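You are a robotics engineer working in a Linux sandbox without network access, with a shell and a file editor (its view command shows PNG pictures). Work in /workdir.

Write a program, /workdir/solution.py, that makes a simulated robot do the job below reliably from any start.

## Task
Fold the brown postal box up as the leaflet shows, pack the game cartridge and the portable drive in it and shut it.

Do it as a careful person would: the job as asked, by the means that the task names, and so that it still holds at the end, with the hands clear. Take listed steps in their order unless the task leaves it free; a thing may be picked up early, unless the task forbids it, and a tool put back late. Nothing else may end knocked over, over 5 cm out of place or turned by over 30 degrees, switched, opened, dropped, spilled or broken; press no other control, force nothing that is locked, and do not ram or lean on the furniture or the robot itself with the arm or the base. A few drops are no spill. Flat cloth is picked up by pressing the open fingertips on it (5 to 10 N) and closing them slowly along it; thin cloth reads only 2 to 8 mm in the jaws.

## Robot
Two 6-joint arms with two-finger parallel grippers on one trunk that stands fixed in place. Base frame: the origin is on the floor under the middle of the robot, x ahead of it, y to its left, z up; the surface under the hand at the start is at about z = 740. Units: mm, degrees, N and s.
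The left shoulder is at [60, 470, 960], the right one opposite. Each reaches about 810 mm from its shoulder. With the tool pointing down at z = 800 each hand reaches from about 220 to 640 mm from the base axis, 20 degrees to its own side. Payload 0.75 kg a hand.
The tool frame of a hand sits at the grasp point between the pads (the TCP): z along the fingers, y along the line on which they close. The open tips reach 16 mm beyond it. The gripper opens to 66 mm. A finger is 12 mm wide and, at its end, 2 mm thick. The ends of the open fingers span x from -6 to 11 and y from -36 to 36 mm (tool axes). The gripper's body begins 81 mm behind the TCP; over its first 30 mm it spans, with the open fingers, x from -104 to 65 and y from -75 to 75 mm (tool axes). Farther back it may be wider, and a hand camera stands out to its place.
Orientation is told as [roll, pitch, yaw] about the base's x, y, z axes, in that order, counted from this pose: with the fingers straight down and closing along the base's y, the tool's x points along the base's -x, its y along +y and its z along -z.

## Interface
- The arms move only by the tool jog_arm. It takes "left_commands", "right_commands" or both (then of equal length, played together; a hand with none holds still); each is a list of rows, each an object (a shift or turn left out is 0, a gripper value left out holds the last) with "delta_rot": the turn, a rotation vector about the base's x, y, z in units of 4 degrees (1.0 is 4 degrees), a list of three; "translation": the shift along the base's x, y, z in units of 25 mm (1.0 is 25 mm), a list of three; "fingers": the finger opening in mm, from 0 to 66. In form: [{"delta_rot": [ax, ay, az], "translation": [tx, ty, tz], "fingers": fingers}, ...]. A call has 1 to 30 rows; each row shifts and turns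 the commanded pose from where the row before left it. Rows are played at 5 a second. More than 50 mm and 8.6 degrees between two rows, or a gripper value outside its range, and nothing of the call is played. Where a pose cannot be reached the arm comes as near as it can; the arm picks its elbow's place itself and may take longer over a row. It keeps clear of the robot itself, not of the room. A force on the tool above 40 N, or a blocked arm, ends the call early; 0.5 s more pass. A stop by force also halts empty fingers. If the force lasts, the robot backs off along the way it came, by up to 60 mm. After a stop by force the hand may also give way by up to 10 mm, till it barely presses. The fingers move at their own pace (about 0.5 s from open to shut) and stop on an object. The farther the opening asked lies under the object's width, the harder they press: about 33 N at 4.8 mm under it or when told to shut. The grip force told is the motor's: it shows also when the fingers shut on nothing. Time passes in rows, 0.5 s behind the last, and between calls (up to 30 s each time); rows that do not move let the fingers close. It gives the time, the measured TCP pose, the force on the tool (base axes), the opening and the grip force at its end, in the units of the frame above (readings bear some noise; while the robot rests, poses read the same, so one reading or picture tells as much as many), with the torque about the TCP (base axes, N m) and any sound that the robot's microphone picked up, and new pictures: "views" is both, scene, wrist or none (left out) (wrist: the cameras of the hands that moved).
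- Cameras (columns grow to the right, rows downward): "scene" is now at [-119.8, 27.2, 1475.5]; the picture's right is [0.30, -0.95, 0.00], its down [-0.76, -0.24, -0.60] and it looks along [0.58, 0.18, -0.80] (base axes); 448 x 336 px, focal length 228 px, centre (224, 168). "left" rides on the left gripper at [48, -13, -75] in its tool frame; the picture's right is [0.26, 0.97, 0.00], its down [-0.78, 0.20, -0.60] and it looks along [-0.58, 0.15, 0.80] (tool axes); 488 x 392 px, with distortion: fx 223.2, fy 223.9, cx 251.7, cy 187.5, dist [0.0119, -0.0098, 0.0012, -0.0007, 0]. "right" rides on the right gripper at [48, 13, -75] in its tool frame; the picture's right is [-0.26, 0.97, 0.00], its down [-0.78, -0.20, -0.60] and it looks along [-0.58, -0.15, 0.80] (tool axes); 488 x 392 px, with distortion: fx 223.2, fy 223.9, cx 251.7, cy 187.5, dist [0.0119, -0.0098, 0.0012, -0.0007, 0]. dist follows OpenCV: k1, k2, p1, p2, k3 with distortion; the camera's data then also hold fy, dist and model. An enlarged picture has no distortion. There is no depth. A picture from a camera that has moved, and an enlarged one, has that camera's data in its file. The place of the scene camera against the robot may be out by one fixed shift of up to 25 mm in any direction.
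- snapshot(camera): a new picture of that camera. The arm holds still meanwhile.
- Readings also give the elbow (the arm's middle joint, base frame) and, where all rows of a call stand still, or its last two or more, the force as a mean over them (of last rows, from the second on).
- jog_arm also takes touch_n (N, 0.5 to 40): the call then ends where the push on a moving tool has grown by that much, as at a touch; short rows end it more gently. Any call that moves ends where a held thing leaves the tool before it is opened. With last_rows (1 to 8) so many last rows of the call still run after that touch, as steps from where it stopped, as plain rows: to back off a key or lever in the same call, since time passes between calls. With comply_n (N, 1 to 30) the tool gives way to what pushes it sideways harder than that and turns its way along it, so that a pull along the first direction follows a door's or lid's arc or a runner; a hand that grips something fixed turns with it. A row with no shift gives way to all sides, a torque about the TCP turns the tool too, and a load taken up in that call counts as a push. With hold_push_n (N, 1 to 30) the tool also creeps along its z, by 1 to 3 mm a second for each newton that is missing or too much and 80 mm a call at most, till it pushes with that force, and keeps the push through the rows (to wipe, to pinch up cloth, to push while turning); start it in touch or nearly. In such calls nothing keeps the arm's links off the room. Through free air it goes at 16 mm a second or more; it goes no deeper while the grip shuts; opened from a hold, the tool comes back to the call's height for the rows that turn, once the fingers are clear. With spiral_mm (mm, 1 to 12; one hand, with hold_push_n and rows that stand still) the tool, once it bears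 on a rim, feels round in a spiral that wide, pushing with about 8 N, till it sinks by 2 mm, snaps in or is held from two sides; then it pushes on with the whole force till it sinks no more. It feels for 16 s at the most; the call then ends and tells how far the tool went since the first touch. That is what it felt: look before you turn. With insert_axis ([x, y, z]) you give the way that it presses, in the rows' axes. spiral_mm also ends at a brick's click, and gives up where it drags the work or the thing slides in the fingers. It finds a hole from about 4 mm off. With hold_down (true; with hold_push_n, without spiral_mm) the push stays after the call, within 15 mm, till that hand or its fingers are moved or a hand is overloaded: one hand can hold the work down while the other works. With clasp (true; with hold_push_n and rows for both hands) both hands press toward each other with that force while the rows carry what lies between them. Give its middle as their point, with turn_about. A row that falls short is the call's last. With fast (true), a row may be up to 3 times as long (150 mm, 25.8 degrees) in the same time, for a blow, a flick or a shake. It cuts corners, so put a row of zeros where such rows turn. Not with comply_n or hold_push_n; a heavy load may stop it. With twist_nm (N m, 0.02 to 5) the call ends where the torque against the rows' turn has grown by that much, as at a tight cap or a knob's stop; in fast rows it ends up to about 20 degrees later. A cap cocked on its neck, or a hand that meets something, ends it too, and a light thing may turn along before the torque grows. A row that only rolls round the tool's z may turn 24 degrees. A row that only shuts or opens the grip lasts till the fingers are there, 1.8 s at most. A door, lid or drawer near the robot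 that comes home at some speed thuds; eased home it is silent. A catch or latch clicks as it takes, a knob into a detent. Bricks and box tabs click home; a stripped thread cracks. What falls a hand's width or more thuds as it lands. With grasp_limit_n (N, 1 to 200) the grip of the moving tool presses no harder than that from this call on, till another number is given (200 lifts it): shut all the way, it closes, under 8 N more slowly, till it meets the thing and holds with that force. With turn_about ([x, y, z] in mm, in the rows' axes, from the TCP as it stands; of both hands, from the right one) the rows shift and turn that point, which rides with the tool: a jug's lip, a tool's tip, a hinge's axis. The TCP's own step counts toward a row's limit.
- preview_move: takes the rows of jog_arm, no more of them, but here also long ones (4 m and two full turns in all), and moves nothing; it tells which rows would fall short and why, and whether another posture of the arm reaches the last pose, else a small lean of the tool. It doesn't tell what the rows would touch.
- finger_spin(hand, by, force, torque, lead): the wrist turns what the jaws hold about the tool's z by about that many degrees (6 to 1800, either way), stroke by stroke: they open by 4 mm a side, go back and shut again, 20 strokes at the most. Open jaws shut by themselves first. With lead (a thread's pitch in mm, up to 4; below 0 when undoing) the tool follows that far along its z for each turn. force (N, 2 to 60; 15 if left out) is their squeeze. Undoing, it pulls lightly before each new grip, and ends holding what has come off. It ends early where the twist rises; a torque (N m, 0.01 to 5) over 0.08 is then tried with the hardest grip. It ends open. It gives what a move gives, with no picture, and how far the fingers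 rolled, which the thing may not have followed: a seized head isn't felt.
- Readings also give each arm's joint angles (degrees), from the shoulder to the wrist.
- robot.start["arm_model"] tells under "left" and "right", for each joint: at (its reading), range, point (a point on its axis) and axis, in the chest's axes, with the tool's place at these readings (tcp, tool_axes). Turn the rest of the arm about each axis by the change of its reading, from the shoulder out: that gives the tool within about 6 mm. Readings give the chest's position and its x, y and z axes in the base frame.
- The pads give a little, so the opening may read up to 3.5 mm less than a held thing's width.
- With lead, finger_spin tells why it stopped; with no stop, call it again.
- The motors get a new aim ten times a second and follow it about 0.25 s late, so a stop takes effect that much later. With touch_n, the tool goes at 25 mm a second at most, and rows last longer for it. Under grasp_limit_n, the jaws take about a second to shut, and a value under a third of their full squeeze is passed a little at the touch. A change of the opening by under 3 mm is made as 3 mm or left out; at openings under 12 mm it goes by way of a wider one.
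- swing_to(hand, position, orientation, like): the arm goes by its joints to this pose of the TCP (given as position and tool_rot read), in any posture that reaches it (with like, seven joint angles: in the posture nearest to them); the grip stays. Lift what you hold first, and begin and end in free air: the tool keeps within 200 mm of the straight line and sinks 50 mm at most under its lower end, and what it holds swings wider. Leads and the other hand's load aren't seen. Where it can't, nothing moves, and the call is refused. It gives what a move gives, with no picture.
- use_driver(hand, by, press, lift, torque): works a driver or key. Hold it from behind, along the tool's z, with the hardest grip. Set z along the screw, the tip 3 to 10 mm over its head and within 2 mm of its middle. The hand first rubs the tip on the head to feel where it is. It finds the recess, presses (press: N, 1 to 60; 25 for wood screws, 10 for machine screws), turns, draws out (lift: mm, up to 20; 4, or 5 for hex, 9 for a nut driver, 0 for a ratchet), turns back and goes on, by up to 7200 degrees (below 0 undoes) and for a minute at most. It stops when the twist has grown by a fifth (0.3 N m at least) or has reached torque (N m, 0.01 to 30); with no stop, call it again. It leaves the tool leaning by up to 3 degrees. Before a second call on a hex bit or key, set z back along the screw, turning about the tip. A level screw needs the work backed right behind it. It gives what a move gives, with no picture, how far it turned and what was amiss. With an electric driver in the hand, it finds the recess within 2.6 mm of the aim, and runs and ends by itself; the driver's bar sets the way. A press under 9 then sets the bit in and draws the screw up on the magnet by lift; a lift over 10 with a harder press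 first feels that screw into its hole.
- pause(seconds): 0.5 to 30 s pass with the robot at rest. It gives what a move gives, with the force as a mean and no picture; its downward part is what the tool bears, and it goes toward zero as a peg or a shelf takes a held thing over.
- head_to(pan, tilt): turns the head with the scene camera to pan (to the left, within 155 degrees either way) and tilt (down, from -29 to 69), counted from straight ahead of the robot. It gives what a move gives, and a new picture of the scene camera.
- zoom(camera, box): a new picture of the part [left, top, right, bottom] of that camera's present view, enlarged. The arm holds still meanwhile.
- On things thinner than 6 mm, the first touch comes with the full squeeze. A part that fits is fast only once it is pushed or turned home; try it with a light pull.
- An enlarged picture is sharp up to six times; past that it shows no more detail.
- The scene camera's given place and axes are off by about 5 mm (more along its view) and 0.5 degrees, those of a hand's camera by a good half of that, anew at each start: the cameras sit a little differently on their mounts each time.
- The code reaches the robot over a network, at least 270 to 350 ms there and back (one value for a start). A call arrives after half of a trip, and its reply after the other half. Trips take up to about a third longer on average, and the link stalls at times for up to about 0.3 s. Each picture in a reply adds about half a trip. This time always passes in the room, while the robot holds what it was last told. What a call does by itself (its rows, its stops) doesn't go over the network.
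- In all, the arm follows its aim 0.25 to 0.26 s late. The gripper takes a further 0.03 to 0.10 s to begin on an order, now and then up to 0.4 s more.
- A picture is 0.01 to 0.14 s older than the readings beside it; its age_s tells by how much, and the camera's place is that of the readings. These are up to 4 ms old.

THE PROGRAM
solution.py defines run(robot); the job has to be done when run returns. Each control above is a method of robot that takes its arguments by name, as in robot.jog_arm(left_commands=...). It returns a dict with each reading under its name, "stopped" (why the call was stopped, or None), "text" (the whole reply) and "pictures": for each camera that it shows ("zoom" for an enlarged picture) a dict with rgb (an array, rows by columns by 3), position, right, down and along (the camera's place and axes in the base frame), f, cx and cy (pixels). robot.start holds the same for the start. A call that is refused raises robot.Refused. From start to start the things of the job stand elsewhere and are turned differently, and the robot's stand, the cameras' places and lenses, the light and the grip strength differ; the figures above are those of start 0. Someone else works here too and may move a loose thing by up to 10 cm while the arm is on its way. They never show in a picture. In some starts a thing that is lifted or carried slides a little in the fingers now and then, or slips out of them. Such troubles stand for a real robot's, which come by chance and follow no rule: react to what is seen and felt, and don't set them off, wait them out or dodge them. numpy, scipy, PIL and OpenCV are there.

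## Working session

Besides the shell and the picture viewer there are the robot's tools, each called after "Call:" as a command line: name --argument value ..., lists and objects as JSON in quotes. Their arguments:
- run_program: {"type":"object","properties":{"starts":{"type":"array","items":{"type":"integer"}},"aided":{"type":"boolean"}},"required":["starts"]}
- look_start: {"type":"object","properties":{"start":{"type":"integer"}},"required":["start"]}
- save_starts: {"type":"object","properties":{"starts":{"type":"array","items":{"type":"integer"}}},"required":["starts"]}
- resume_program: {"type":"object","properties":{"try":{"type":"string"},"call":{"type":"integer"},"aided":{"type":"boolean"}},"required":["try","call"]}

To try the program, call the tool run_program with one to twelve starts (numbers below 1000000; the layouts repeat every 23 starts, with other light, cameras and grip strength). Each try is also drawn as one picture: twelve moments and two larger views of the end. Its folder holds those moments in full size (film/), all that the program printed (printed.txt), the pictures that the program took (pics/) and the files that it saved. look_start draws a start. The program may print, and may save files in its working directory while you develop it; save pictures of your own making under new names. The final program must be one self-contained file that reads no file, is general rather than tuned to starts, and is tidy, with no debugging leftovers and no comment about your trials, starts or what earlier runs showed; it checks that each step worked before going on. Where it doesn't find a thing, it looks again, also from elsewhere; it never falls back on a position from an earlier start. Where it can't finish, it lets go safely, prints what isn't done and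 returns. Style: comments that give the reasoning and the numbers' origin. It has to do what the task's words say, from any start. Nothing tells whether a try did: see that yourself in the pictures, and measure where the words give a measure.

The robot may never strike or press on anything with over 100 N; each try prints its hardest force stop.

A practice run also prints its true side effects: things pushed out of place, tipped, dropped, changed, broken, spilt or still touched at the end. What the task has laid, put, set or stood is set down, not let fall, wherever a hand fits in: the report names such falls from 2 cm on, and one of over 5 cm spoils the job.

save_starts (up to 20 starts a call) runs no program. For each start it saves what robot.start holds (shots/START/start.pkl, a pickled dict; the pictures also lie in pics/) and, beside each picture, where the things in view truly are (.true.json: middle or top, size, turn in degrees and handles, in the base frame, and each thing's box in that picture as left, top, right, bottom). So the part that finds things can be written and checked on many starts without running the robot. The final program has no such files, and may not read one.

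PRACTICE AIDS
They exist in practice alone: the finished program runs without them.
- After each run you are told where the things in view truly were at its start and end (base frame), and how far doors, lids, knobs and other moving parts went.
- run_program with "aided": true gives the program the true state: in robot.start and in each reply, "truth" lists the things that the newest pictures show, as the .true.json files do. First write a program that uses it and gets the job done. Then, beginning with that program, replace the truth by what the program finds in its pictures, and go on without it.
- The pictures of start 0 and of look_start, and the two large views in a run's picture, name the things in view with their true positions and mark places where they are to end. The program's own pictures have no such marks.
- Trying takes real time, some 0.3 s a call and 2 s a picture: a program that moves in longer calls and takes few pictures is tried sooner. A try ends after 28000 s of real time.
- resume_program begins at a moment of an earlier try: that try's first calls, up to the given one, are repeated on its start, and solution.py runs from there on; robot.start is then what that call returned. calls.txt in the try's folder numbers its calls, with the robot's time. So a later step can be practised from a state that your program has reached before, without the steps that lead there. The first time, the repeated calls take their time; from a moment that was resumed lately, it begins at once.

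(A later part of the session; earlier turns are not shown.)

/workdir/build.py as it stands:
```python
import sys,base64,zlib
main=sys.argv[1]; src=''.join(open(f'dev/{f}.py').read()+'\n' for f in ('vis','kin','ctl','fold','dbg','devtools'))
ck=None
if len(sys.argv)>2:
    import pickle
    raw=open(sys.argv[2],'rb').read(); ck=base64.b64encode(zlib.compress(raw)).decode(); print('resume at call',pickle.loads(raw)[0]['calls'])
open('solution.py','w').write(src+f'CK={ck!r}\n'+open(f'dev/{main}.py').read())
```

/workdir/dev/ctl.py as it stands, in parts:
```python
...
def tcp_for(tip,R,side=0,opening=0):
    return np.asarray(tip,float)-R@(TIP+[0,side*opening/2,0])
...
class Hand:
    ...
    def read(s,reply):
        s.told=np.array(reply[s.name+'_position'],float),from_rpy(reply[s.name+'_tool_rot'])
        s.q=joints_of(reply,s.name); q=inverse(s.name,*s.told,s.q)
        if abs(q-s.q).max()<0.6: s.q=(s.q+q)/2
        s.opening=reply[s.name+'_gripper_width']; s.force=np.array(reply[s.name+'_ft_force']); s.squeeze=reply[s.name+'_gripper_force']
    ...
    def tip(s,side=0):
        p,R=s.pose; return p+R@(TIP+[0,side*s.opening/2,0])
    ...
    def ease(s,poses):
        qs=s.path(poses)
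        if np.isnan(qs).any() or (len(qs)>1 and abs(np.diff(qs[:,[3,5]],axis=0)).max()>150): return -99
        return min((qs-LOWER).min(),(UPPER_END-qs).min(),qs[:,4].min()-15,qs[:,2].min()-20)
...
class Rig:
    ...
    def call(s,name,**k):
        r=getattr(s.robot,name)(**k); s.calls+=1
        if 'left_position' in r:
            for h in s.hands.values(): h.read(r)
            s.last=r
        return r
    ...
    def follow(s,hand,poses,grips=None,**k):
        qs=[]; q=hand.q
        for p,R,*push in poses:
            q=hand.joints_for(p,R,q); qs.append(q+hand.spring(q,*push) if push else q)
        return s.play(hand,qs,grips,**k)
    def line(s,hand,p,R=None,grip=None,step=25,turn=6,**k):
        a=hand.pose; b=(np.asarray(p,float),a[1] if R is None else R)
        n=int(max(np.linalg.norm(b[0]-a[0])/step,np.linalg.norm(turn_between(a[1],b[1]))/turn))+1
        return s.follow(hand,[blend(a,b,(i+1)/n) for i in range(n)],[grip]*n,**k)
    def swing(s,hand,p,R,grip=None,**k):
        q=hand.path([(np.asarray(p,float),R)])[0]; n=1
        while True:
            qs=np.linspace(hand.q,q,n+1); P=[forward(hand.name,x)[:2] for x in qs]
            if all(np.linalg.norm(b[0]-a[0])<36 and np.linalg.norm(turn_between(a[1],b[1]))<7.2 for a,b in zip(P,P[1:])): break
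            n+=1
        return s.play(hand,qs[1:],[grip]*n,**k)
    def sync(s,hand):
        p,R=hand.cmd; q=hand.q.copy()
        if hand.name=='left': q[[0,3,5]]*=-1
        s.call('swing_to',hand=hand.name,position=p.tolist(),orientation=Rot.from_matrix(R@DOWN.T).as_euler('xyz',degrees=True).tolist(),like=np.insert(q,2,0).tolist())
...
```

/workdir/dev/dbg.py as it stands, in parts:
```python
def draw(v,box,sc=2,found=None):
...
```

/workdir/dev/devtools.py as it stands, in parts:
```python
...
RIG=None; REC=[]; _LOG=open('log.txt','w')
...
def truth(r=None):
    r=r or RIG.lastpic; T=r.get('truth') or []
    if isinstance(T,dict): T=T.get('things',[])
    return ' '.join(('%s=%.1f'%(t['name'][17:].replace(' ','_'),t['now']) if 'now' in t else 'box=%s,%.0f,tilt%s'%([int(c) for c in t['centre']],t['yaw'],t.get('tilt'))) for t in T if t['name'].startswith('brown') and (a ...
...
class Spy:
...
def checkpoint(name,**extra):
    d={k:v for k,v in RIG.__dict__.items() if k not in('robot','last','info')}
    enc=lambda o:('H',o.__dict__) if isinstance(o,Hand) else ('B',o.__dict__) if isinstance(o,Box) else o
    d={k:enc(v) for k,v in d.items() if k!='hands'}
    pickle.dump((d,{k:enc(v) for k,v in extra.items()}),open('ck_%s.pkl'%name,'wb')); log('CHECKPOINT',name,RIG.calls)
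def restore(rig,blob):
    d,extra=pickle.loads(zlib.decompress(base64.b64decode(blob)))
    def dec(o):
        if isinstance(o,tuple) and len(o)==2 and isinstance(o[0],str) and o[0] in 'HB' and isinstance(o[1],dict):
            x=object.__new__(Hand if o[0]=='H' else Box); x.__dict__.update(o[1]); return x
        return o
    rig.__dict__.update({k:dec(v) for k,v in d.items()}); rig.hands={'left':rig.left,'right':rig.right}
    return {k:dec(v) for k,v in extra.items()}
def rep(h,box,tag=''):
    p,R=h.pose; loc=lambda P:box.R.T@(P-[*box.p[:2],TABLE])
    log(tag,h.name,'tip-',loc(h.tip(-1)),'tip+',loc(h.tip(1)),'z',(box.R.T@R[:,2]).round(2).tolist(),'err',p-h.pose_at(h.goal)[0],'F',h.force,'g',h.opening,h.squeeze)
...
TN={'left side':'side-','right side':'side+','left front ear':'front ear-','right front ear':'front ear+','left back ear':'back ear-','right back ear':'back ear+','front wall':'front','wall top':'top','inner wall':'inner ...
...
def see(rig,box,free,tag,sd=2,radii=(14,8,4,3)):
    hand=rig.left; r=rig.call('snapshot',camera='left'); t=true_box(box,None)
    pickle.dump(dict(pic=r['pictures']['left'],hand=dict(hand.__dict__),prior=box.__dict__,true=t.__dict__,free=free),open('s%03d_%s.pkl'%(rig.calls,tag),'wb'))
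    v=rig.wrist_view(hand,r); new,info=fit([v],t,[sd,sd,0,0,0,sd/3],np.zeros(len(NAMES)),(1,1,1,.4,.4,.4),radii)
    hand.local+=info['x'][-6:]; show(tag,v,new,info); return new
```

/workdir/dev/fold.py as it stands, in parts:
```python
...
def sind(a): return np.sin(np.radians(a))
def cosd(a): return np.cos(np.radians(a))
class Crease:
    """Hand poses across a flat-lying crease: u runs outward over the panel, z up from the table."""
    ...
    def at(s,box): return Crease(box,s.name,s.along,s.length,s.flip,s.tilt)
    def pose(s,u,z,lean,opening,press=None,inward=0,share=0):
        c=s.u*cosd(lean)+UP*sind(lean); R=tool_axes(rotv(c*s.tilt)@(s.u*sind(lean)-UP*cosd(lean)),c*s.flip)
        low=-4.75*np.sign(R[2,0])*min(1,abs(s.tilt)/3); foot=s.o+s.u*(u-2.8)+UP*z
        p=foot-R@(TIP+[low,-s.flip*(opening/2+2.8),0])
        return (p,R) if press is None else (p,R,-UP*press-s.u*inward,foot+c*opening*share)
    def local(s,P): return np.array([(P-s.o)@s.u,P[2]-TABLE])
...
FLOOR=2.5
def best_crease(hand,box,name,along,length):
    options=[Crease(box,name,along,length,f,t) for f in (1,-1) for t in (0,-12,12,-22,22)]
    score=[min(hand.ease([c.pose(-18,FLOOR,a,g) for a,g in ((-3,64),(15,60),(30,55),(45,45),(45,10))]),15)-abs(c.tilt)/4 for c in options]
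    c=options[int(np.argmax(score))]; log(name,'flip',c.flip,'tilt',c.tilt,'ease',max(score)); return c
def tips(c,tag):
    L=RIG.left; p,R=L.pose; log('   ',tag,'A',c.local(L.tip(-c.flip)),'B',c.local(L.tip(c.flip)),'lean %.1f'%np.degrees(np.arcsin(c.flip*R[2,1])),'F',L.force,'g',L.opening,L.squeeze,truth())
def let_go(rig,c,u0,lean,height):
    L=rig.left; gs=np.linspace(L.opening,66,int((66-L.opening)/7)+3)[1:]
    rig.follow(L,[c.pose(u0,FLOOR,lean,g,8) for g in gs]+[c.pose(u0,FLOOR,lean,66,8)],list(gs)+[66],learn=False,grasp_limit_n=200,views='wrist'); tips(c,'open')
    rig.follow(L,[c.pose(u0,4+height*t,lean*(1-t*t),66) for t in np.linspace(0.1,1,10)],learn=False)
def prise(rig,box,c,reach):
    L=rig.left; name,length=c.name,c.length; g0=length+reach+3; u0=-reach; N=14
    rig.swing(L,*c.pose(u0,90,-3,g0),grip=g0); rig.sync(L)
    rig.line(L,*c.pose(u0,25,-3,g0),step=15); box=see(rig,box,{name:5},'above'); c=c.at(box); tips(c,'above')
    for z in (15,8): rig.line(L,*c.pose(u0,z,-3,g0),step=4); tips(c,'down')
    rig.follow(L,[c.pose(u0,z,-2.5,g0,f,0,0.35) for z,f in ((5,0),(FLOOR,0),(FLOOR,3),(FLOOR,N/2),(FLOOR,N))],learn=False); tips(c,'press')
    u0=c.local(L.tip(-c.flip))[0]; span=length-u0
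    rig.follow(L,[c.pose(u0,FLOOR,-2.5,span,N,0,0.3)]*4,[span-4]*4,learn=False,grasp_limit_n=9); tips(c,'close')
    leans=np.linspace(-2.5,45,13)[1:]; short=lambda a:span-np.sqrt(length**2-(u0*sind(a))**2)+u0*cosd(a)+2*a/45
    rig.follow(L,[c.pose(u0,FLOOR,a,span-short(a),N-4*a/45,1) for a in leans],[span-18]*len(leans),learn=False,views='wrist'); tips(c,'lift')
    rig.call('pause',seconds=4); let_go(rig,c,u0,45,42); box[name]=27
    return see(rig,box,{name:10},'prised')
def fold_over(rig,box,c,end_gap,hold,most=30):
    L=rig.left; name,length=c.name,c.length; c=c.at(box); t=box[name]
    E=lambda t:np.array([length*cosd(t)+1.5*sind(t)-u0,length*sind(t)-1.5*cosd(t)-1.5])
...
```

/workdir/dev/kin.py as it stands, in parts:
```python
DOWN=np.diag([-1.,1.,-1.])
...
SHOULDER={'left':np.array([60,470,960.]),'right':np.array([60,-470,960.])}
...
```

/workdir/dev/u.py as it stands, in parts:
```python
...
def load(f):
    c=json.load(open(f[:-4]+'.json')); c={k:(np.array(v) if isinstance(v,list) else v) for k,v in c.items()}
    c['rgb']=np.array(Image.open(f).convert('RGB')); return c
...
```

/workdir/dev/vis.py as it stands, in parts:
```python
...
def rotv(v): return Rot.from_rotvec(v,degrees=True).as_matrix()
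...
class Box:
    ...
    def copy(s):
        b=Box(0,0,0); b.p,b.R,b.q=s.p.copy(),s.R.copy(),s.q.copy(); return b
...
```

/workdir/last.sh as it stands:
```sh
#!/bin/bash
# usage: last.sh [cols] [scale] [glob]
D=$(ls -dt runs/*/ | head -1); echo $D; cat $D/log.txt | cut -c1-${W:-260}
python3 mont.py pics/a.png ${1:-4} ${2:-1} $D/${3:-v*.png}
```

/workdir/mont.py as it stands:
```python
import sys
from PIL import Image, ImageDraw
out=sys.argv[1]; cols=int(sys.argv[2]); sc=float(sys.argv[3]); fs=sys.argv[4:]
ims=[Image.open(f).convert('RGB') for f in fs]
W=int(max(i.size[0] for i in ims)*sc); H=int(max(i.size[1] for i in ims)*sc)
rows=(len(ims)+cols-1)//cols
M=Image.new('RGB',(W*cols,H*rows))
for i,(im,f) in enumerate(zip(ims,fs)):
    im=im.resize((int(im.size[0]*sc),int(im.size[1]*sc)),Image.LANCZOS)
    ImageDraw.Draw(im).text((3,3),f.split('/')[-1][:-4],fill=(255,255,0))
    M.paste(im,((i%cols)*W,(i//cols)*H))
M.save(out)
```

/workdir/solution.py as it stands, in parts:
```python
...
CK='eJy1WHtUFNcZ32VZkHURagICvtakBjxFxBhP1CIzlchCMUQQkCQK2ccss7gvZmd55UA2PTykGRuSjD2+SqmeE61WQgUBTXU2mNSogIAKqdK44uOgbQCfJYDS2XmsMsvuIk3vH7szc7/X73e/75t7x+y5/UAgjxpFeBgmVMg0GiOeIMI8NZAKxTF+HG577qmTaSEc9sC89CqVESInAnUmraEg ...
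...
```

Call:
resume_program --try "021_start20" --call 10 --aided true

```text
start 20: the program ran to its end; ended at 77 s after 24 calls; force stops 0; side effects: none; picture: runs/028_start20/film.png
truly, at the start (base frame, mm): brown postal box middle [403.0, 299.0, 741.0], turned 0.0 degrees; game cartridge middle [425.0, 71.0, 748.0], turned 82.0 degrees; brown postal box inside top [403.0, 301.0, 743.0], turned 0.0 degrees; portable drive middle [379.0, -37.0, 748.0], turned 175.0 degrees; video lead middle [310.0, -130.0, 743.0]; brown postal box inner wall middle [402.0, 156.0, 741.0], turned to 0.0 degrees (shut 90.0, open 0.0); brown postal box back wall middle [403.0, 387.0, 741.0], turned to -0.0 degrees (shut 90.0, open 0.0); brown postal box left front ear middle [292.0, 209.0, 741.0], turned to -0.0 degrees (shut 90.0, open 0.0); brown postal box lid middle [404.0, 470.0, 741.0], turned to -0.0 degrees (shut 90.0, open 0.0); brown postal box left back ear middle [293.0, 387.0, 741.0], turned to 0.0 degrees (shut 90.0, open 0.0); brown postal box left lid wing middle [304.0, 473.0, 741.0], turned to 0.0 degrees (shut 90.0, open 0.0); brown postal box wall top middle [402.0, 183.0, 741.0], turned to -0.0 degrees (shut 90.0, open 0.0); video plug middle [430.0, -102.0, 745.0], turned -90.0 degrees; brown postal box front wall middle [403.0, 211.0, 741.0], turned to -0.0 degrees (shut 90.0, open 0.0); brown postal box left side middle [292.0, 299.0, 741.0], turned to -0.0 degrees (shut 90.0, open 0.0); brown postal box lid flap middle [404.0, 549.0, 741.0], turned to 0.0 degrees (shut 90.0, open 0.0)
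truly, at the end (base frame, mm): brown postal box middle [403.0, 300.0, 742.0], turned 0.0 degrees; game cartridge middle [425.0, 71.0, 748.0], turned 82.0 degrees; brown postal box inside top [403.0, 302.0, 743.0], turned 0.0 degrees; portable drive middle [379.0, -37.0, 748.0], turned 175.0 degrees; brown postal box left lid wing middle [324.0, 474.0, 759.0], turned to 97.1 degrees (shut 90.0, open 0.0); brown postal box lid middle [403.0, 471.0, 741.0], turned to 0.1 degrees (shut 90.0, open 0.0); brown postal box lid flap middle [404.0, 550.0, 742.0], turned to 0.3 degrees (shut 90.0, open 0.0); brown postal box left back ear middle [293.0, 388.0, 742.0], turned to -0.0 degrees (shut 90.0, open 0.0); brown postal box back wall middle [403.0, 388.0, 742.0], turned to -0.1 degrees (shut 90.0, open 0.0); brown postal box right lid wing middle [503.0, 474.0, 742.0], turned to 0.1 degrees (shut 90.0, open 0.0); brown postal box left side middle [292.0, 300.0, 742.0], turned to 0.1 degrees (shut 90.0, open 0.0); brown postal box right back ear middle [514.0, 387.0, 742.0], turned to -0.0 degrees (shut 90.0, open 0.0); brown postal box right side middle [513.0, 300.0, 742.0], turned to 0.0 degrees (shut 90.0, open 0.0); brown postal box left front ear middle [292.0, 210.0, 742.0], turned to 0.0 degrees (shut 90.0, open 0.0); brown postal box front wall middle [402.0, 212.0, 742.0], turned to 0.0 degrees (shut 90.0, open 0.0); brown postal box wall top middle [402.0, 184.0, 742.0], turned to -0.0 degrees (shut 90.0, open 0.0)
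truly, parts that move: brown postal box inner wall turns from 90 (shut) to 0 (open) degrees: 0 at the start, 0 to 0 on the way, 0 at the end; brown postal box back wall turns from 90 (shut) to 0 (open) degrees: -0 at the start, -0.2 to -0 on the way, -0.1 at the end; brown postal box left front ear turns from 90 (shut) to 0 (open) degrees: -0 at the start, -0 to -0 on the way, 0 at the end; brown postal box lid turns from 90 (shut) to 0 (open) degrees: -0 at the start, -0 to 0.1 on the way, 0.1 at the end; brown postal box left back ear turns from 90 (shut) to 0 (open) degrees: 0 at the start, 0 to 0 on the way, -0 at the end; brown postal box left lid wing turns from 90 (shut) to 0 (open) degrees: 0 at the start, 0 to 162.2 on the way, 97.1 at the end; brown postal box wall top turns from 90 (shut) to 0 (open) degrees: -0 at the start, -0 to -0 on the way, -0 at the end; brown postal box front wall turns from 90 (shut) to 0 (open) degrees: -0 at the start, -0 to -0 on the way, 0 at the end
```

```bash
cd /workdir && ./last.sh 3 1
```

```text
runs/028_start20/
[10] wing- flip 1 tilt 22 ease 9.01
[14] see above 98 0.95 [403.4 300.7] 0.12  cam [-0.1 -0.4  0.4 -0.1 -0.  -0.2] | T box=[403, 299, 741],0,tilt0
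[14]     above A [-21.7  28.3] B [44.1 24.7] lean -3.1 F [1.5 0.1 4.3] g 65.90 0.10 box=[403, 299, 741],0,tilt0
[15]     down A [-21.   15.6] B [44.8 12.2] lean -3.0 F [-2.4 -1.4  2.1] g 65.90 0.00 box=[403, 299, 741],0,tilt0
[16]     down A [-22.4  10. ] B [43.4  6.4] lean -3.2 F [-4.8 -2.2  5.9] g 65.90 0.00 box=[403, 299, 741],0,tilt0
[17]     press A [-21.7   4.2] B [43.2  1.3] lean -2.5 F [ 3.3 -2.  18.9] g 65.00 0.10 box=[403, 299, 741],0,tilt0
[18]     close A [-16.6   3.4] B [43.   1.2] lean -2.1 F [-2.5  0.4 24.8] g 59.70 6.20 box=[403, 299, 741],0,tilt0
[19]     lift A [-18.3   4.8] B [14.7 38.8] lean 45.8 F [-16.8  -4.2  22.2] g 47.30 7.50 box=[400, 299, 742],0,tilt0 left_lid_wing=71.6
[21]     open A [-22.9   4.7] B [22.2 49.1] lean 44.5 F [6.3 0.6 6.5] g 63.30 0.00 box=[403, 300, 742],0,tilt0 left_lid_wing=39.4
[23] see prised 111 0.95 [402.3 300.2] 0.03 wing-=39 cam [ 0.2 -0.3 -0.4 -0.2  0.1 -0. ] | T box=[403, 299, 742],0,tilt0 left_lid_wing=39.4
[23] CHECKPOINT a 23
[24]     down A [-30.   34.1] B [35.5 34.1] lean -0.0 F [-7.1 -1.7  4.2] g 65.50 0.10 box=[403, 299, 742],0,tilt0 left_lid_wing=39.4
[25]     down A [-30.9  10.6] B [34.6 10.6] lean -0.0 F [-2.5 -1.6  4. ] g 65.50 0.00 box=[403, 299, 742],0,tilt0 left_lid_wing=39.4
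[26]     press A [-29.8   3.1] B [36.1  2.9] lean -0.2 F [ 4.6 -2.2 10.9] g 65.90 0.70 box=[403, 299, 742],0,tilt0 left_lid_wing=39.4
[28]     lean A [-29.9   3.9] B [-4.9 28.5] lean 44.5 F [-11.4  -1.2  20.8] g 35.00 0.00 box=[402, 300, 742],0,tilt0 left_lid_wing=110.8
[29]     shut A [-30.    3.9] B [-16.   17.7] lean 44.5 F [-11.5  -2.1  21.3] g 19.60 0.00 box=[402, 300, 742],0,tilt0 left_lid_wing=134.5
[30]     shut A [-30.    4.1] B [-23.9  10.1] lean 44.7 F [-13.8  -2.7  24.1] g 8.60 12.10 box=[402, 300, 742],0,tilt0 left_lid_wing=160.5
[32]     open A [-30.9   4.4] B [14.5 49. ] lean 44.5 F [6.5 0.2 9. ] g 63.60 0.00 box=[403, 300, 742],0,tilt0 left_lid_wing=97.1
[34] see folded 74 0.97 [402.5 300.4] 0.09 wing-=97 cam [ 0.1 -0.1  0.3 -0.1  0.   0. ] | T box=[403, 300, 742],0,tilt0 left_lid_wing=97.1
[34] CHECKPOINT b 34
```

```bash
cd /workdir && cat > feas.py <<'E'
import pickle,sys
src=''.join(open(f'dev/{f}.py').read()+'\n' for f in ('vis','kin','ctl','fold')); exec(src)
log=lambda *a:None
st=pickle.load(open('shots/20/start.pkl','rb')); L=Hand('left',st)
BODY=np.array([(x,y,z) for x in(-104,65) for y in(-75,75) for z in(-81,-111)],float)
def clear(poses):
    m=99
    for p,R in poses:
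        P=BODY@R.T+p; m=min(m,(610-P[:,1]).min(),np.maximum(P[:,0]-205,P[:,2]-845).min(),p[0]-225)
    return m
def op(box,name,alongs,length,poses):
    best=(-99,None)
    for al in alongs:
        for f in (1,-1):
            for t in (0,-12,12,-22,22):
                c=Crease(box,name,al,length,f,t); ps=[c.pose(*a) for a in poses]
                e=min(L.ease(ps),clear(ps),20)-abs(t)/4
                if e>best[0]: best=(round(e),al,f,t)
    return best
AN=[(-18,90,-3,64),(-18,2.5,-3,64),(-18,2.5,15,60),(-18,2.5,30,55),(-18,2.5,45,45),(-18,2.5,45,10)]
ROLL=[(-10,60,-38,60),(-20,50,-20,40),(-10,25,0,10)]
def allops(x,y,yaw):
    b=Box(x,y,yaw)
    return {'s-':op(b,'side-',(-20,20),48,AN),'s+':op(b,'side+',(-20,20),48,AN),'top':op(b,'top',(0,),51,AN),'front':op(b,'front',(0,),51,AN),'roll':op(b,'front',(0,),51,ROLL),
      'w-':op(b,'wing-',(185,),40,AN),'w+':op(b,'wing+',(185,),40,AN),'flap':op(b,'flap',(0,),40,AN)}
if __name__=='__main__':
  for yaw in (-90,-75,-60,-45,-30,-15,0):
    res=[]
    for x in (370,400,430,460):
        for y in (270,300,330,360):
            r=allops(x,y,yaw); res.append((min(v[0] for v in r.values()),x,y,r))
    res.sort(key=lambda r:-r[0])
    for m,x,y,r in res[:3]: print(yaw,x,y,m,' '.join(f'{k}:{v[0]}/{v[3] if v[1] is not None else ""}' for k,v in r.items()))
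E
time python3 feas.py
```

```text
-90 400 300 -11 s-:20/0 s+:20/0 top:-11/0 front:16/-12 roll:-11/0 w-:6/-12 w+:10/12 flap:-9/-22
-90 400 330 -11 s-:20/0 s+:20/0 top:-11/0 front:17/-12 roll:-11/0 w-:8/-12 w+:13/12 flap:-7/-22
-90 400 360 -11 s-:20/0 s+:20/0 top:-11/0 front:14/-22 roll:-11/0 w-:11/-12 w+:15/12 flap:-6/-22
-75 430 360 -6 s-:20/0 s+:19/0 top:13/-22 front:16/-12 roll:2/0 w-:4/-12 w+:8/12 flap:-6/-22
-75 430 330 -8 s-:20/0 s+:18/0 top:13/-22 front:15/-12 roll:2/0 w-:4/-12 w+:5/12 flap:-8/-22
-75 430 300 -10 s-:20/0 s+:17/-12 top:12/-22 front:16/0 roll:2/0 w-:4/-22 w+:1/12 flap:-10/-22
-60 430 330 3 s-:17/12 s+:17/-12 top:17/-12 front:17/0 roll:14/-22 w-:5/-12 w+:6/12 flap:3/0
-60 430 300 2 s-:17/12 s+:17/-12 top:17/-12 front:20/0 roll:14/-22 w-:3/-12 w+:3/12 flap:2/0
-60 430 270 -1 s-:16/0 s+:16/-12 top:17/-12 front:20/0 roll:14/-22 w-:3/-22 w+:-1/12 flap:3/-12
-45 400 270 10 s-:16/12 s+:14/-22 top:14/-12 front:20/0 roll:14/-22 w-:10/0 w+:11/0 flap:20/0
-45 400 300 10 s-:17/12 s+:14/-22 top:14/-22 front:20/0 roll:14/-22 w-:10/0 w+:13/0 flap:20/0
-45 430 300 4 s-:16/12 s+:13/-12 top:20/0 front:20/0 roll:20/0 w-:7/-12 w+:4/0 flap:15/0
-30 370 270 12 s-:12/22 s+:12/22 top:17/-12 front:20/0 roll:17/-12 w-:15/12 w+:13/-12 flap:20/0
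-30 400 270 11 s-:14/22 s+:11/22 top:20/0 front:20/0 roll:20/0 w-:15/0 w+:12/-12 flap:20/0
-30 370 300 7 s-:13/22 s+:10/-22 top:17/-12 front:20/0 roll:17/-12 w-:7/0 w+:8/-12 flap:10/22
-15 400 270 7 s-:8/0 s+:14/22 top:20/0 front:20/0 roll:20/0 w-:13/22 w+:7/-22 flap:14/22
-15 430 270 7 s-:14/-12 s+:10/12 top:20/0 front:20/0 roll:20/0 w-:13/12 w+:7/-22 flap:13/22
-15 460 270 7 s-:14/0 s+:7/12 top:20/0 front:20/0 roll:18/0 w-:13/0 w+:9/-12 flap:12/12
0 460 270 10 s-:15/0 s+:10/12 top:20/0 front:20/0 roll:13/12 w-:14/22 w+:10/22 flap:14/0
0 400 270 9 s-:13/0 s+:17/12 top:18/0 front:19/0 roll:19/0 w-:12/-22 w+:9/22 flap:14/0
0 430 270 9 s-:16/0 s+:15/12 top:20/0 front:20/0 roll:17/12 w-:14/-22 w+:9/22 flap:14/0
real	0m23.873s
user	0m23.448s
sys	0m0.137s
```

```bash
cd /workdir && cat >> dev/fold.py <<'E'
def slide(rig,box,goal,spot=(0,30),N=9):
    L=rig.left; turn=(goal.yaw-box.yaw+180)%360-180
    a,b=[x.at('base',[*spot,1.0]) for x in (box,goal)]; mid=(a+b)/2-SHOULDER['left']
    heading=np.degrees(np.arctan2(mid[1],mid[0]))
    def pose(t,z=0,press=0,drag=0):
        R=rotv([0,0,heading+turn*(t-0.5)])@DOWN; tip=a+t*(b-a)+UP*z
        return tcp_for(tip,R),R,-UP*press+drag*(b-a)/(np.linalg.norm(b-a)+0.5*abs(turn)),tip
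    rig.swing(L,*pose(0,70)[:2],grip=60); rig.sync(L)
    for z in (25,8): rig.line(L,*pose(0,z)[:2],step=12)
    n=int(max(np.linalg.norm(b-a)/9,abs(turn)/3))+2
    rig.follow(L,[pose(0,4),pose(0,0,2),pose(0,0,N/2),pose(0,0,N)]+[pose(t,0,N,0.35*N) for t in np.linspace(0,1,n)]+[pose(1,0,N,0.35*N)]*2,learn=False,views='wrist'); rep(L,goal,'slid'); log(truth())
    rig.follow(L,[pose(1,0,N/2),pose(1,3),pose(1,15),pose(1,40),pose(1,70)],learn=False)
    goal=goal.copy(); goal.q=box.q.copy()
    return see(rig,goal,{},'slid')
E
cat > dev/p1.py <<'E'
def run(robot):
    global RIG
    robot=Spy(robot); RIG=rig=Rig(robot)
    box=restore(rig,CK)['box']; L=rig.left
    box=slide(rig,box,Box(400,305,-42)); checkpoint('slid',box=box)
    for n in ('side-','side+'):
        c=best_crease(L,box,n,0,48.1)
        box=prise(rig,box,c,12.5); checkpoint('a'+n,box=box)
        box=fold_over(rig,box,c,9,10); checkpoint('b'+n,box=box)
E
python3 build.py p1 runs/021_start20/ck_cal.pkl
```

```text
resume at call 10
```

Call:
resume_program --try "021_start20" --call 10 --aided true

```text
start 20: the program ran to its end; ended at 154 s after 55 calls; force stops 0; side effects: none; picture: runs/029_start20/film.png
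truly, at the start (base frame, mm): brown postal box middle [403.0, 299.0, 741.0], turned 0.0 degrees; game cartridge middle [425.0, 71.0, 748.0], turned 82.0 degrees; brown postal box inside top [403.0, 301.0, 743.0], turned 0.0 degrees; portable drive middle [379.0, -37.0, 748.0], turned 175.0 degrees; video lead middle [310.0, -130.0, 743.0]; brown postal box inner wall middle [402.0, 156.0, 741.0], turned to 0.0 degrees (shut 90.0, open 0.0); brown postal box back wall middle [403.0, 387.0, 741.0], turned to -0.0 degrees (shut 90.0, open 0.0); brown postal box left front ear middle [292.0, 209.0, 741.0], turned to -0.0 degrees (shut 90.0, open 0.0); brown postal box lid middle [404.0, 470.0, 741.0], turned to -0.0 degrees (shut 90.0, open 0.0); brown postal box left back ear middle [293.0, 387.0, 741.0], turned to 0.0 degrees (shut 90.0, open 0.0); brown postal box left lid wing middle [304.0, 473.0, 741.0], turned to 0.0 degrees (shut 90.0, open 0.0); brown postal box wall top middle [402.0, 183.0, 741.0], turned to -0.0 degrees (shut 90.0, open 0.0); video plug middle [430.0, -102.0, 745.0], turned -90.0 degrees; brown postal box front wall middle [403.0, 211.0, 741.0], turned to -0.0 degrees (shut 90.0, open 0.0); brown postal box left side middle [292.0, 299.0, 741.0], turned to -0.0 degrees (shut 90.0, open 0.0); brown postal box lid flap middle [404.0, 549.0, 741.0], turned to 0.0 degrees (shut 90.0, open 0.0)
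truly, at the end (base frame, mm): brown postal box middle [413.0, 298.0, 741.0], turned -1.0 degrees; game cartridge middle [425.0, 71.0, 748.0], turned 82.0 degrees; brown postal box inside top [413.0, 300.0, 743.0], turned -1.0 degrees; portable drive middle [379.0, -37.0, 748.0], turned 175.0 degrees; brown postal box right side middle [524.0, 297.0, 742.0], turned to 0.1 degrees (shut 90.0, open 0.0); brown postal box right front ear middle [522.0, 207.0, 742.0], turned to 0.2 degrees (shut 90.0, open 0.0); brown postal box right back ear middle [525.0, 384.0, 742.0], turned to 0.1 degrees (shut 90.0, open 0.0); brown postal box front wall middle [412.0, 210.0, 742.0], turned to 0.1 degrees (shut 90.0, open 0.0); brown postal box back wall middle [414.0, 387.0, 742.0], turned to 0.0 degrees (shut 90.0, open 0.0); brown postal box wall top middle [411.0, 183.0, 742.0], turned to -0.0 degrees (shut 90.0, open 0.0); brown postal box inner wall middle [411.0, 156.0, 742.0], turned to -0.0 degrees (shut 90.0, open 0.0); brown postal box right lid wing middle [515.0, 471.0, 742.0], turned to 0.1 degrees (shut 90.0, open 0.0); brown postal box left side middle [324.0, 300.0, 765.0], turned to 82.7 degrees (shut 90.0, open 0.0); brown postal box lid middle [416.0, 470.0, 742.0], turned to -0.0 degrees (shut 90.0, open 0.0); brown postal box left front ear middle [322.0, 210.0, 765.0], turned to -1.0 degrees (shut 90.0, open 0.0); brown postal box left back ear middle [324.0, 387.0, 765.0], turned to -1.1 degrees (shut 90.0, open 0.0)
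truly, parts that move: brown postal box inner wall turns from 90 (shut) to 0 (open) degrees: 0 at the start, 0 to 0 on the way, -0 at the end; brown postal box back wall turns from 90 (shut) to 0 (open) degrees: -0 at the start, -0 to 0.1 on the way, 0 at the end; brown postal box left front ear turns from 90 (shut) to 0 (open) degrees: -0 at the start, -11.3 to -0 on the way, -1 at the end; brown postal box lid turns from 90 (shut) to 0 (open) degrees: -0 at the start, -0.1 to -0 on the way, -0 at the end; brown postal box left back ear turns from 90 (shut) to 0 (open) degrees: 0 at the start, -11.3 to 0.1 on the way, -1.1 at the end; brown postal box left lid wing turns from 90 (shut) to 0 (open) degrees: 0 at the start, 0 to 0 on the way, 0 at the end; brown postal box wall top turns from 90 (shut) to 0 (open) degrees: -0 at the start, -0 to -0 on the way, -0 at the end; brown postal box front wall turns from 90 (shut) to 0 (open) degrees: -0 at the start, -0 to 0.2 on the way, 0.1 at the end
```

```bash
cd /workdir && ./last.sh 3 1
```

```text
runs/029_start20/
[15] slid left tip- [ 4.2 -0.5  2.1] tip+ [ 5.  59.9  2.2] z [0.02, 0.0, -1.0] err [ 4.7 -5.7  4.9] F [-6.2 -0.5  9.7] g 60.40 1.20
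[15] box=[403, 302, 741],-1,tilt0
[17] see slid 248 0.95 [402.4 302.8] -0.35  cam [-0.1  0.   0.3  0.1  0.1 -0.2] | T box=[402, 303, 741],-1,tilt0
[17] CHECKPOINT slid 17
[17] side- flip 1 tilt -12 ease 12.00
[21] see above 202 0.99 [401.9 303. ] -0.67  cam [ 0.   0.   0.5  0.   0.1 -0.1] | T box=[402, 303, 741],-1,tilt0
[21]     above A [-12.6  26.6] B [51.3 23. ] lean -3.2 F [ 1.  -1.   4.2] g 64.00 0.10 box=[402, 303, 741],-1,tilt0
[22]     down A [-11.8  15.2] B [52.1 12.1] lean -2.8 F [-1.2  2.   3.8] g 64.00 0.00 box=[402, 303, 741],-1,tilt0
[23]     down A [-12.7   8.9] B [51.2  5.7] lean -2.9 F [-1.2  0.   2.7] g 64.00 0.10 box=[402, 303, 741],-1,tilt0
[24]     press A [-13.6   4.3] B [49.9  1.6] lean -2.4 F [ 3.5 -2.7 24.2] g 63.60 0.10 box=[402, 303, 741],-1,tilt0
[25]     close A [-10.5   3.9] B [49.7  1.5] lean -2.3 F [-1.5  2.1 26.6] g 60.20 5.80 box=[402, 303, 741],-1,tilt0
[26]     lift A [-12.5   5.2] B [25.  42.1] lean 44.6 F [-15.1   4.1  23.2] g 52.60 6.20 box=[401, 302, 741],-2,tilt0 left_side=57.8
[28]     open A [-16.4   5.1] B [28.9 49. ] lean 44.1 F [ 5.3 -2.2  8.4] g 63.10 0.00 box=[413, 302, 741],-1,tilt0 left_side=25.4
[30] see prised 190 0.99 [412.6 301.8] -1.13 side-=25 cam [ 0.1  0.  -0.1 -0.1 -0.   0.1] | T box=[413, 302, 741],-1,tilt0 left_side=25.4
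[30] CHECKPOINT aside- 30
[31]     down A [-20.5  28. ] B [45.  27.8] lean -0.2 F [-2.8  3.2  2.7] g 65.50 0.10 box=[413, 302, 741],-1,tilt0 left_side=25.4
[32]     down A [-18.8   9. ] B [46.7  9.1] lean 0.1 F [ 0.6 -0.4  4.1] g 65.50 0.10 box=[413, 302, 741],-1,tilt0 left_side=25.4
[33]     press A [-19.7   4. ] B [46.2  3.9] lean -0.1 F [-0.3  3.4 13.9] g 65.90 1.70 box=[413, 302, 741],-1,tilt0 left_side=25.4
[35]     lean A [-21.2   4.8] B [ 5. 30.] lean 43.9 F [-13.9   4.5  22.3] g 36.30 0.00 box=[413, 301, 741],-1,tilt0 left_side=102.3
[36]     shut A [-20.8   4.7] B [-6.3 18.7] lean 44.1 F [-15.4   3.5  20.8] g 20.10 0.10 box=[413, 301, 741],-2,tilt0 left_side=121.9
[37]     shut A [-20.5   4.4] B [-12.6  12.1] lean 44.5 F [-16.7   4.4  25.9] g 11.00 7.80 box=[414, 301, 741],-2,tilt0 left_side=137.8 left_back_ear=-5.5 left_front_ear=-5.5
[39]     open A [-24.1   5. ] B [21.9 49.2] lean 43.9 F [ 6.9 -3.   9.2] g 63.80 0.10 box=[416, 300, 741],-2,tilt0 left_side=83.1 left_back_ear=-1.1 left_front_ear=-1.1
[41] see folded 126 0.98 [414.2 299.9] -1.92 side-=83 front_ear-=-1 back_ear-=-1 cam [ 0.4  0.   0.  -0.   0.1 -0. ] | T box=[416, 300, 741],-2,tilt0 left_side=83.1 left_back_ear=-1.1 left_front_ear=-1.1
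[41] CHECKPOINT bside- 41
[41] side+ flip 1 tilt 12 ease 9.69
[45] see above 166 0.99 [417.5 300. ] -1.66 side-=83 front_ear-=-1 back_ear-=-1 cam [-0.4 -0.  -0.1  0.2 -0.1 -0.1] | T box=[416, 300, 741],-2,tilt0 left_side=83.1 left_front_ear=-1.1 left_back_ear=-1.1
[45]     above A [-17.3  25.7] B [48.5 22.1] lean -3.2 F [-0.1 -1.5  3.2] g 65.90 0.10 box=[416, 300, 741],-2,tilt0 left_side=83.1 left_front_ear=-1.1 left_back_ear=-1.1
[46]     down A [-13.7  14.8] B [52.1 11.3] lean -3.1 F [-11.5   5.5   3. ] g 65.90 0.00 box=[416, 300, 741],-2,tilt0 left_side=83.1 left_front_ear=-1.1 left_back_ear=-1.1
[47]     down A [-13.2   8.5] B [52.6  4.9] lean -3.1 F [-11.9   6.1   3.8] g 65.90 0.10 box=[416, 300, 741],-2,tilt0 left_side=83.1 left_front_ear=-1.1 left_back_ear=-1.1
[48]     press A [-12.7   3.5] B [53.   0.9] lean -2.3 F [ 7.  -0.8 17.8] g 65.70 0.00 box=[416, 300, 741],-2,tilt0 left_side=83.1 left_front_ear=-1.1 left_back_ear=-1.1
[49]     close A [-10.9   3.3] B [49.3  0.9] lean -2.3 F [-0.3  3.  17.3] g 60.20 8.30 box=[416, 300, 741],-2,tilt0 left_side=83.1 left_front_ear=-1.1 left_back_ear=-1.1
[50]     lift A [-15.8   4.3] B [14.2 32.7] lean 43.3 F [ 5.7 -2.5  7.9] g 41.40 0.00 box=[416, 298, 741],0,tilt0 left_side=83.0 left_front_ear=-1.1 left_back_ear=-1.1
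[52]     open A [-18.    4.5] B [28.4 49.4] lean 44.0 F [-3.9  3.   4. ] g 64.60 0.10 box=[414, 298, 741],-1,tilt0 left_side=82.9 left_front_ear=-1.1 left_back_ear=-1.1
[54] see prised 170 0.98 [415.1 298.3] -0.42 side-=83 front_ear-=-1 back_ear-=-1 cam [-0.3 -0.1  0.1 -0.1  0.   0.2] | T box=[414, 298, 741],0,tilt0 left_side=82.9 left_front_ear=-1.1 left_back_ear=-1.1
[54] CHECKPOINT aside+ 54
[55]     down A [-15.3   8.1] B [50.4  7.7] lean -0.3 F [-1.   0.6  3.9] g 65.70 0.20 box=[414, 298, 741],0,tilt0 left_side=82.9 left_front_ear=-1.1 left_back_ear=-1.1
[56]     down A [-15.2   7.5] B [50.5  7.6] lean 0.1 F [1.1 0.8 1.3] g 65.70 0.10 box=[414, 298, 741],0,tilt0 left_side=82.9 left_front_ear=-1.1 left_back_ear=-1.1
[57]     press A [-14.8   3.5] B [51.1  3.8] lean 0.2 F [ 6.1 -1.5 16.3] g 65.90 0.70 box=[414, 298, 741],0,tilt0 left_side=82.9 left_front_ear=-1.1 left_back_ear=-1.1
[59]     lean A [-18.7   4.7] B [ 7.7 30.3] lean 44.0 F [ 7.1 -1.6 11.8] g 36.90 0.30 box=[413, 298, 741],-1,tilt0 left_side=82.8 left_front_ear=-1.1 left_back_ear=-1.1
[60]     shut A [-18.9   4.3] B [-2.4 20.3] lean 44.0 F [ 7.9 -3.4 10.9] g 23.00 0.00 box=[414, 298, 741],-1,tilt0 left_side=82.8 left_front_ear=-1.1 left_back_ear=-1.1
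[61]     shut A [-18.7   4.4] B [-14.5   8.5] lean 43.9 F [ 4.5 -0.9 11.9] g 5.90 0.00 box=[414, 299, 741],0,tilt0 left_side=82.8 left_front_ear=-1.1 left_back_ear=-1.1
[63]     open A [-19.9   4.9] B [27.1 50.3] lean 44.0 F [-2.8  0.1  4.5] g 65.40 0.10 box=[413, 298, 741],-1,tilt0 left_side=82.7 left_front_ear=-1.0 left_back_ear=-1.1
[65] see folded 178 0.98 [414.3 298.7] -0.93 side-=83 front_ear-=-1 back_ear-=-1 cam [-0.3 -0.2  0.1  0.   0.1  0. ] | T box=[413, 298, 741],-1,tilt0 left_side=82.7 left_front_ear=-1.0 left_back_ear=-1.1
[65] CHECKPOINT bside+ 65
```

```bash
cd /workdir && python3 - <<'E'
s=open('dev/fold.py').read()
a=s.index('def tips('); b=s.index('def let_go')
s=s[:a]+s[b:]
a=s.index('def slide(')
s=s[:a]
a=s.index("    u0=c.local(L.tip(-c.flip))[0]; span=length-u0"); b=s.index("    rig.call('pause',seconds=4)")
s=s[:a]+'''    u0=c.local(L.tip(-c.flip))[0]; span=length-u0
    rig.follow(L,[c.pose(u0,FLOOR,-2.5,span,N,0,0.3)]*3,[span-8]*3,learn=False,grasp_limit_n=9); tips(c,'close')
    for part in np.linspace(-2.5,1.5,9)[1:].reshape(2,-1):
        rig.follow(L,[c.pose(u0,FLOOR,a,span,N,0,np.interp(a,[-2.5,-1],[0.3,0])) for a in part],[span-12]*4,learn=False,views='wrist'); tips(c,'ramp')
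    short=lambda a:span-np.sqrt(length**2-(u0*sind(a))**2)+u0*cosd(a)+2*a/45
    for leans in np.linspace(1.5,45,13)[1:].reshape(3,-1):
        rig.follow(L,[c.pose(u0,FLOOR,a,span-short(a),N-4*a/45,1) for a in leans],[span-18]*len(leans),learn=False,views='wrist'); tips(c,'lift')
'''+s[b:]
open('dev/fold.py','w').write(s)
E
cat >> dev/devtools.py <<'E'
def brief(*names):
    T=RIG.lastpic['truth'] or []; T=T.get('things',[]) if isinstance(T,dict) else T; out=''
    for t in T:
        if t['name']=='brown postal box': out+='(%d,%d,%d,%d,t%d) '%(*t['centre'],t['yaw'],t['tilt'])
        elif 'now' in t and TN.get(t['name'][17:]) in names: out+='%s=%.1f '%(TN[t['name'][17:]],t['now'])
    return out
WATCH=[]
def tips(c,tag):
    L=RIG.left; p,R=L.pose; f=lambda v:'%.1f,%.1f'%tuple(v)
    log('  ',tag,'A',f(c.local(L.tip(-c.flip))),'B',f(c.local(L.tip(c.flip))),'ln %.1f'%np.degrees(np.arcsin(c.flip*R[2,1])),'F %.0f,%.0f'%(L.force@c.u,L.force[2]),'g %.1f %.1f'%(L.opening,L.squeeze),brief(c.name,*WATCH))
def truth(r=None):
    T=RIG.lastpic['truth'] or []; T=T.get('things',[]) if isinstance(T,dict) else T
    return brief(*[TN[t['name'][17:]] for t in T if 'now' in t and t['name'][17:] in TN and abs(t['now'])>2])
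def show(tag,v,box,info):
    cv2.imwrite('v%03d_%s.png'%(RIG.calls,tag),draw(v,box,1)[...,::-1])
    log('see',tag,info['n'],info['share'],box.p[:2],'%.1f'%box.yaw,'| T',truth())
E
cat > dev/p1.py <<'E'
def run(robot):
    global RIG
    robot=Spy(robot); RIG=rig=Rig(robot)
    box=restore(rig,CK)['box']; L=rig.left
    for n in ('side+',):
        c=best_crease(L,box,n,0,48.1)
        box=prise(rig,box,c,12.5); checkpoint('a'+n,box=box)
        if box[n]>15: box=fold_over(rig,box,c,9,10); checkpoint('b'+n,box=box)
E
python3 build.py p1 runs/029_start20/ck_bside-.pkl
```

```text
resume at call 41
```

Call:
resume_program --try "029_start20" --call 41 --aided true

```text
start 20: the program ran to its end; ended at 129 s after 17 calls; force stops 0; side effects: none; picture: runs/030_start20/film.png
truly, at the start (base frame, mm): brown postal box middle [403.0, 299.0, 741.0], turned 0.0 degrees; game cartridge middle [425.0, 71.0, 748.0], turned 82.0 degrees; brown postal box inside top [403.0, 301.0, 743.0], turned 0.0 degrees; portable drive middle [379.0, -37.0, 748.0], turned 175.0 degrees; video lead middle [310.0, -130.0, 743.0]; brown postal box inner wall middle [402.0, 156.0, 741.0], turned to 0.0 degrees (shut 90.0, open 0.0); brown postal box back wall middle [403.0, 387.0, 741.0], turned to -0.0 degrees (shut 90.0, open 0.0); brown postal box left front ear middle [292.0, 209.0, 741.0], turned to -0.0 degrees (shut 90.0, open 0.0); brown postal box lid middle [404.0, 470.0, 741.0], turned to -0.0 degrees (shut 90.0, open 0.0); brown postal box left back ear middle [293.0, 387.0, 741.0], turned to 0.0 degrees (shut 90.0, open 0.0); brown postal box left lid wing middle [304.0, 473.0, 741.0], turned to 0.0 degrees (shut 90.0, open 0.0); brown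 postal box wall top middle [402.0, 183.0, 741.0], turned to -0.0 degrees (shut 90.0, open 0.0); video plug middle [430.0, -102.0, 745.0], turned -90.0 degrees; brown postal box front wall middle [403.0, 211.0, 741.0], turned to -0.0 degrees (shut 90.0, open 0.0); brown postal box left side middle [292.0, 299.0, 741.0], turned to -0.0 degrees (shut 90.0, open 0.0); brown postal box lid flap middle [404.0, 549.0, 741.0], turned to 0.0 degrees (shut 90.0, open 0.0)
truly, at the end (base frame, mm): brown postal box middle [414.0, 299.0, 741.0], turned -1.0 degrees; game cartridge middle [425.0, 71.0, 748.0], turned 82.0 degrees; brown postal box inside top [414.0, 300.0, 743.0], turned -1.0 degrees; portable drive middle [379.0, -37.0, 748.0], turned 175.0 degrees; brown postal box right side middle [524.0, 297.0, 742.0], turned to 0.1 degrees (shut 90.0, open 0.0); brown postal box right front ear middle [523.0, 207.0, 742.0], turned to 0.2 degrees (shut 90.0, open 0.0); brown postal box right back ear middle [525.0, 385.0, 742.0], turned to 0.1 degrees (shut 90.0, open 0.0); brown postal box front wall middle [412.0, 210.0, 742.0], turned to 0.1 degrees (shut 90.0, open 0.0); brown postal box back wall middle [415.0, 387.0, 742.0], turned to 0.0 degrees (shut 90.0, open 0.0); brown postal box wall top middle [412.0, 183.0, 742.0], turned to 0.0 degrees (shut 90.0, open 0.0); brown postal box right lid wing middle [516.0, 471.0, 742.0], turned to 0.0 degrees (shut 90.0, open 0.0); brown postal box inner wall middle [412.0, 156.0, 742.0], turned to -0.0 degrees (shut 90.0, open 0.0); brown postal box left side middle [324.0, 300.0, 765.0], turned to 82.8 degrees (shut 90.0, open 0.0); brown postal box lid middle [416.0, 470.0, 742.0], turned to -0.0 degrees (shut 90.0, open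 0.0); brown postal box left front ear middle [322.0, 210.0, 765.0], turned to -1.1 degrees (shut 90.0, open 0.0); brown postal box left back ear middle [325.0, 388.0, 765.0], turned to -1.1 degrees (shut 90.0, open 0.0)
truly, parts that move: brown postal box inner wall turns from 90 (shut) to 0 (open) degrees: 0 at the start, 0 to 0 on the way, -0 at the end; brown postal box back wall turns from 90 (shut) to 0 (open) degrees: -0 at the start, -0 to 0.1 on the way, 0 at the end; brown postal box left front ear turns from 90 (shut) to 0 (open) degrees: -0 at the start, -11.3 to -0 on the way, -1.1 at the end; brown postal box lid turns from 90 (shut) to 0 (open) degrees: -0 at the start, -0.1 to -0 on the way, -0 at the end; brown postal box left back ear turns from 90 (shut) to 0 (open) degrees: 0 at the start, -11.3 to 0.1 on the way, -1.1 at the end; brown postal box left lid wing turns from 90 (shut) to 0 (open) degrees: 0 at the start, 0 to 0 on the way, 0 at the end; brown postal box wall top turns from 90 (shut) to 0 (open) degrees: -0 at the start, -0 to -0 on the way, 0 at the end; brown postal box front wall turns from 90 (shut) to 0 (open) degrees: -0 at the start, -0 to 0.2 on the way, 0.1 at the end
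```

```bash
cd /workdir && ./last.sh 3 1
```

```text
runs/030_start20/
[41] side+ flip 1 tilt 12 ease 9.69
[45] see above 166 0.99 [417.7 300. ] -1.7 | T (416,300,741,-2,t0) side-=83.1 
[45]    above A -17.7,25.4 B 48.1,21.8 ln -3.2 F 1,4 g 65.9 0.1 (416,300,741,-2,t0) side+=0.2 
[46]    down A -14.1,14.7 B 51.7,11.1 ln -3.1 F -11,2 g 65.9 0.1 (416,300,741,-2,t0) side+=0.2 
[47]    down A -13.1,9.0 B 52.7,5.7 ln -2.9 F -10,3 g 65.9 0.0 (416,300,741,-2,t0) side+=0.2 
[48]    press A -12.6,3.3 B 53.1,0.7 ln -2.2 F 6,19 g 65.7 0.1 (416,300,741,-2,t0) side+=0.2 
[49]    close A -10.3,3.6 B 49.8,1.2 ln -2.3 F 2,18 g 60.2 8.6 (416,300,741,-2,t0) side+=0.2 
[50]    ramp A -10.7,3.4 B 49.3,3.1 ln -0.3 F 10,10 g 60.0 7.6 (419,299,741,-2,t0) side+=2.7 
[51]    ramp A -10.8,3.4 B 49.1,4.8 ln 1.3 F 10,10 g 59.9 7.5 (418,299,741,-2,t0) side+=4.9 
[52]    lift A -12.0,4.3 B 31.2,15.7 ln 14.8 F 9,7 g 44.8 0.1 (417,297,741,0,t0) side+=0.0 
[53]    lift A -12.5,4.8 B 23.2,24.7 ln 29.1 F 9,2 g 40.9 0.1 (417,297,741,0,t0) side+=0.0 
[54]    lift A -15.1,4.5 B 14.7,32.7 ln 43.4 F 6,9 g 41.0 0.1 (416,298,741,-1,t0) side+=0.0 
[56]    open A -17.4,5.0 B 29.1,50.1 ln 44.1 F -6,5 g 64.8 0.1 (414,298,741,-1,t0) side+=0.1 
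[58] see prised 170 0.98 [414.6 299.5] -1.0 | T (414,299,741,-1,t0) side-=82.8 
[58] CHECKPOINT aside+ 58
```

```bash
cd /workdir && python3 - <<'E'
import pickle,numpy as np
np.set_printoptions(suppress=True,precision=1,linewidth=200)
R=pickle.load(open('runs/030_start20/rec.pkl','rb'))
for n,k,r,c in R[4:14]:
    print(n,len(k.get('left_commands',[])),r['time'],np.array(r['left_joint angles']),np.array(r['left_ft_force']),r['left_ft_torque'],r['left_tool_rot'])
E
ls runs/030_start20/pics | grep png; python3 mont.py pics/a.png 3 1 runs/030_start20/pics/0{50,51,52}_left.png
```

```text
jog_arm 2 105.5 [ 24.8  46.9   0.   76.2  -9.9  61.9 -60.8] [-10.3   4.5   3.2] [0.07, 0.07, 0.1] [-0.6, 9.8, -90.7]
jog_arm 5 107.3 [ 24.5  46.9   0.   77.2  -9.4  59.9 -60.5] [ 6.3 -1.  19. ] [0.37, 0.21, -0.29] [0.1, 8.9, -90.0]
jog_arm 3 108.7 [ 24.5  46.8   0.   77.2  -9.1  60.  -60.3] [ 2.   0.9 17.6] [0.2, 0.13, -0.15] [0.0, 8.7, -89.6]
jog_arm 4 110.4 [ 24.8  45.5   0.   79.7 -10.1  57.2 -58.9] [10.3 -1.8 10.3] [0.15, 0.66, -0.16] [2.0, 8.5, -89.2]
jog_arm 4 112.1 [ 25.1  44.5   0.   81.6 -11.3  55.  -57.5] [10.2 -0.7  9.7] [0.08, 0.7, -0.22] [3.6, 8.5, -88.9]
jog_arm 4 113.9 [ 28.3  37.2   0.   96.7 -24.6  38.5 -39.4] [ 8.7 -1.9  7. ] [0.16, 0.31, -0.06] [16.6, 7.3, -85.0]
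jog_arm 4 115.7 [ 32.   33.6   0.  108.5 -54.1  27.7  -5.3] [ 9.2 -3.9  1.9] [0.1, 0.04, -0.01] [29.5, 5.3, -82.6]
jog_arm 4 118.1 [ 36.2  33.8   0.  117.6 -93.4  30.8  38.4] [ 5.5 -0.7  9.2] [-0.13, 0.08, -0.04] [42.1, 4.2, -81.4]
pause 0 123.0 [ 36.2  33.8   0.  117.7 -93.5  30.9  38.4] [ 4.8 -2.3  9.1] [-0.15, 0.05, -0.05] [42.1, 4.3, -81.5]
jog_arm 6 125.0 [ 35.8  32.9   0.  117.1 -92.5  31.1  36.6] [-5.7  2.2  4.9] [0.17, 0.01, 0.05] [42.9, 4.3, -81.3]
056_left.png
061_left.png
067_left.png
068_left.png
070_left.png
071_left.png
072_left.png
075_left.png
078_left.pngTraceback (most recent call last):
  File "/workdir/mont.py", line 4, in <module>
    ims=[Image.open(f).convert('RGB') for f in fs]
         ~~~~~~~~~~^^^
    fp = builtins.open(filename, "rb")
FileNotFoundError: [Errno 2] No such file or directory: 'runs/030_start20/pics/050_left.png'
```

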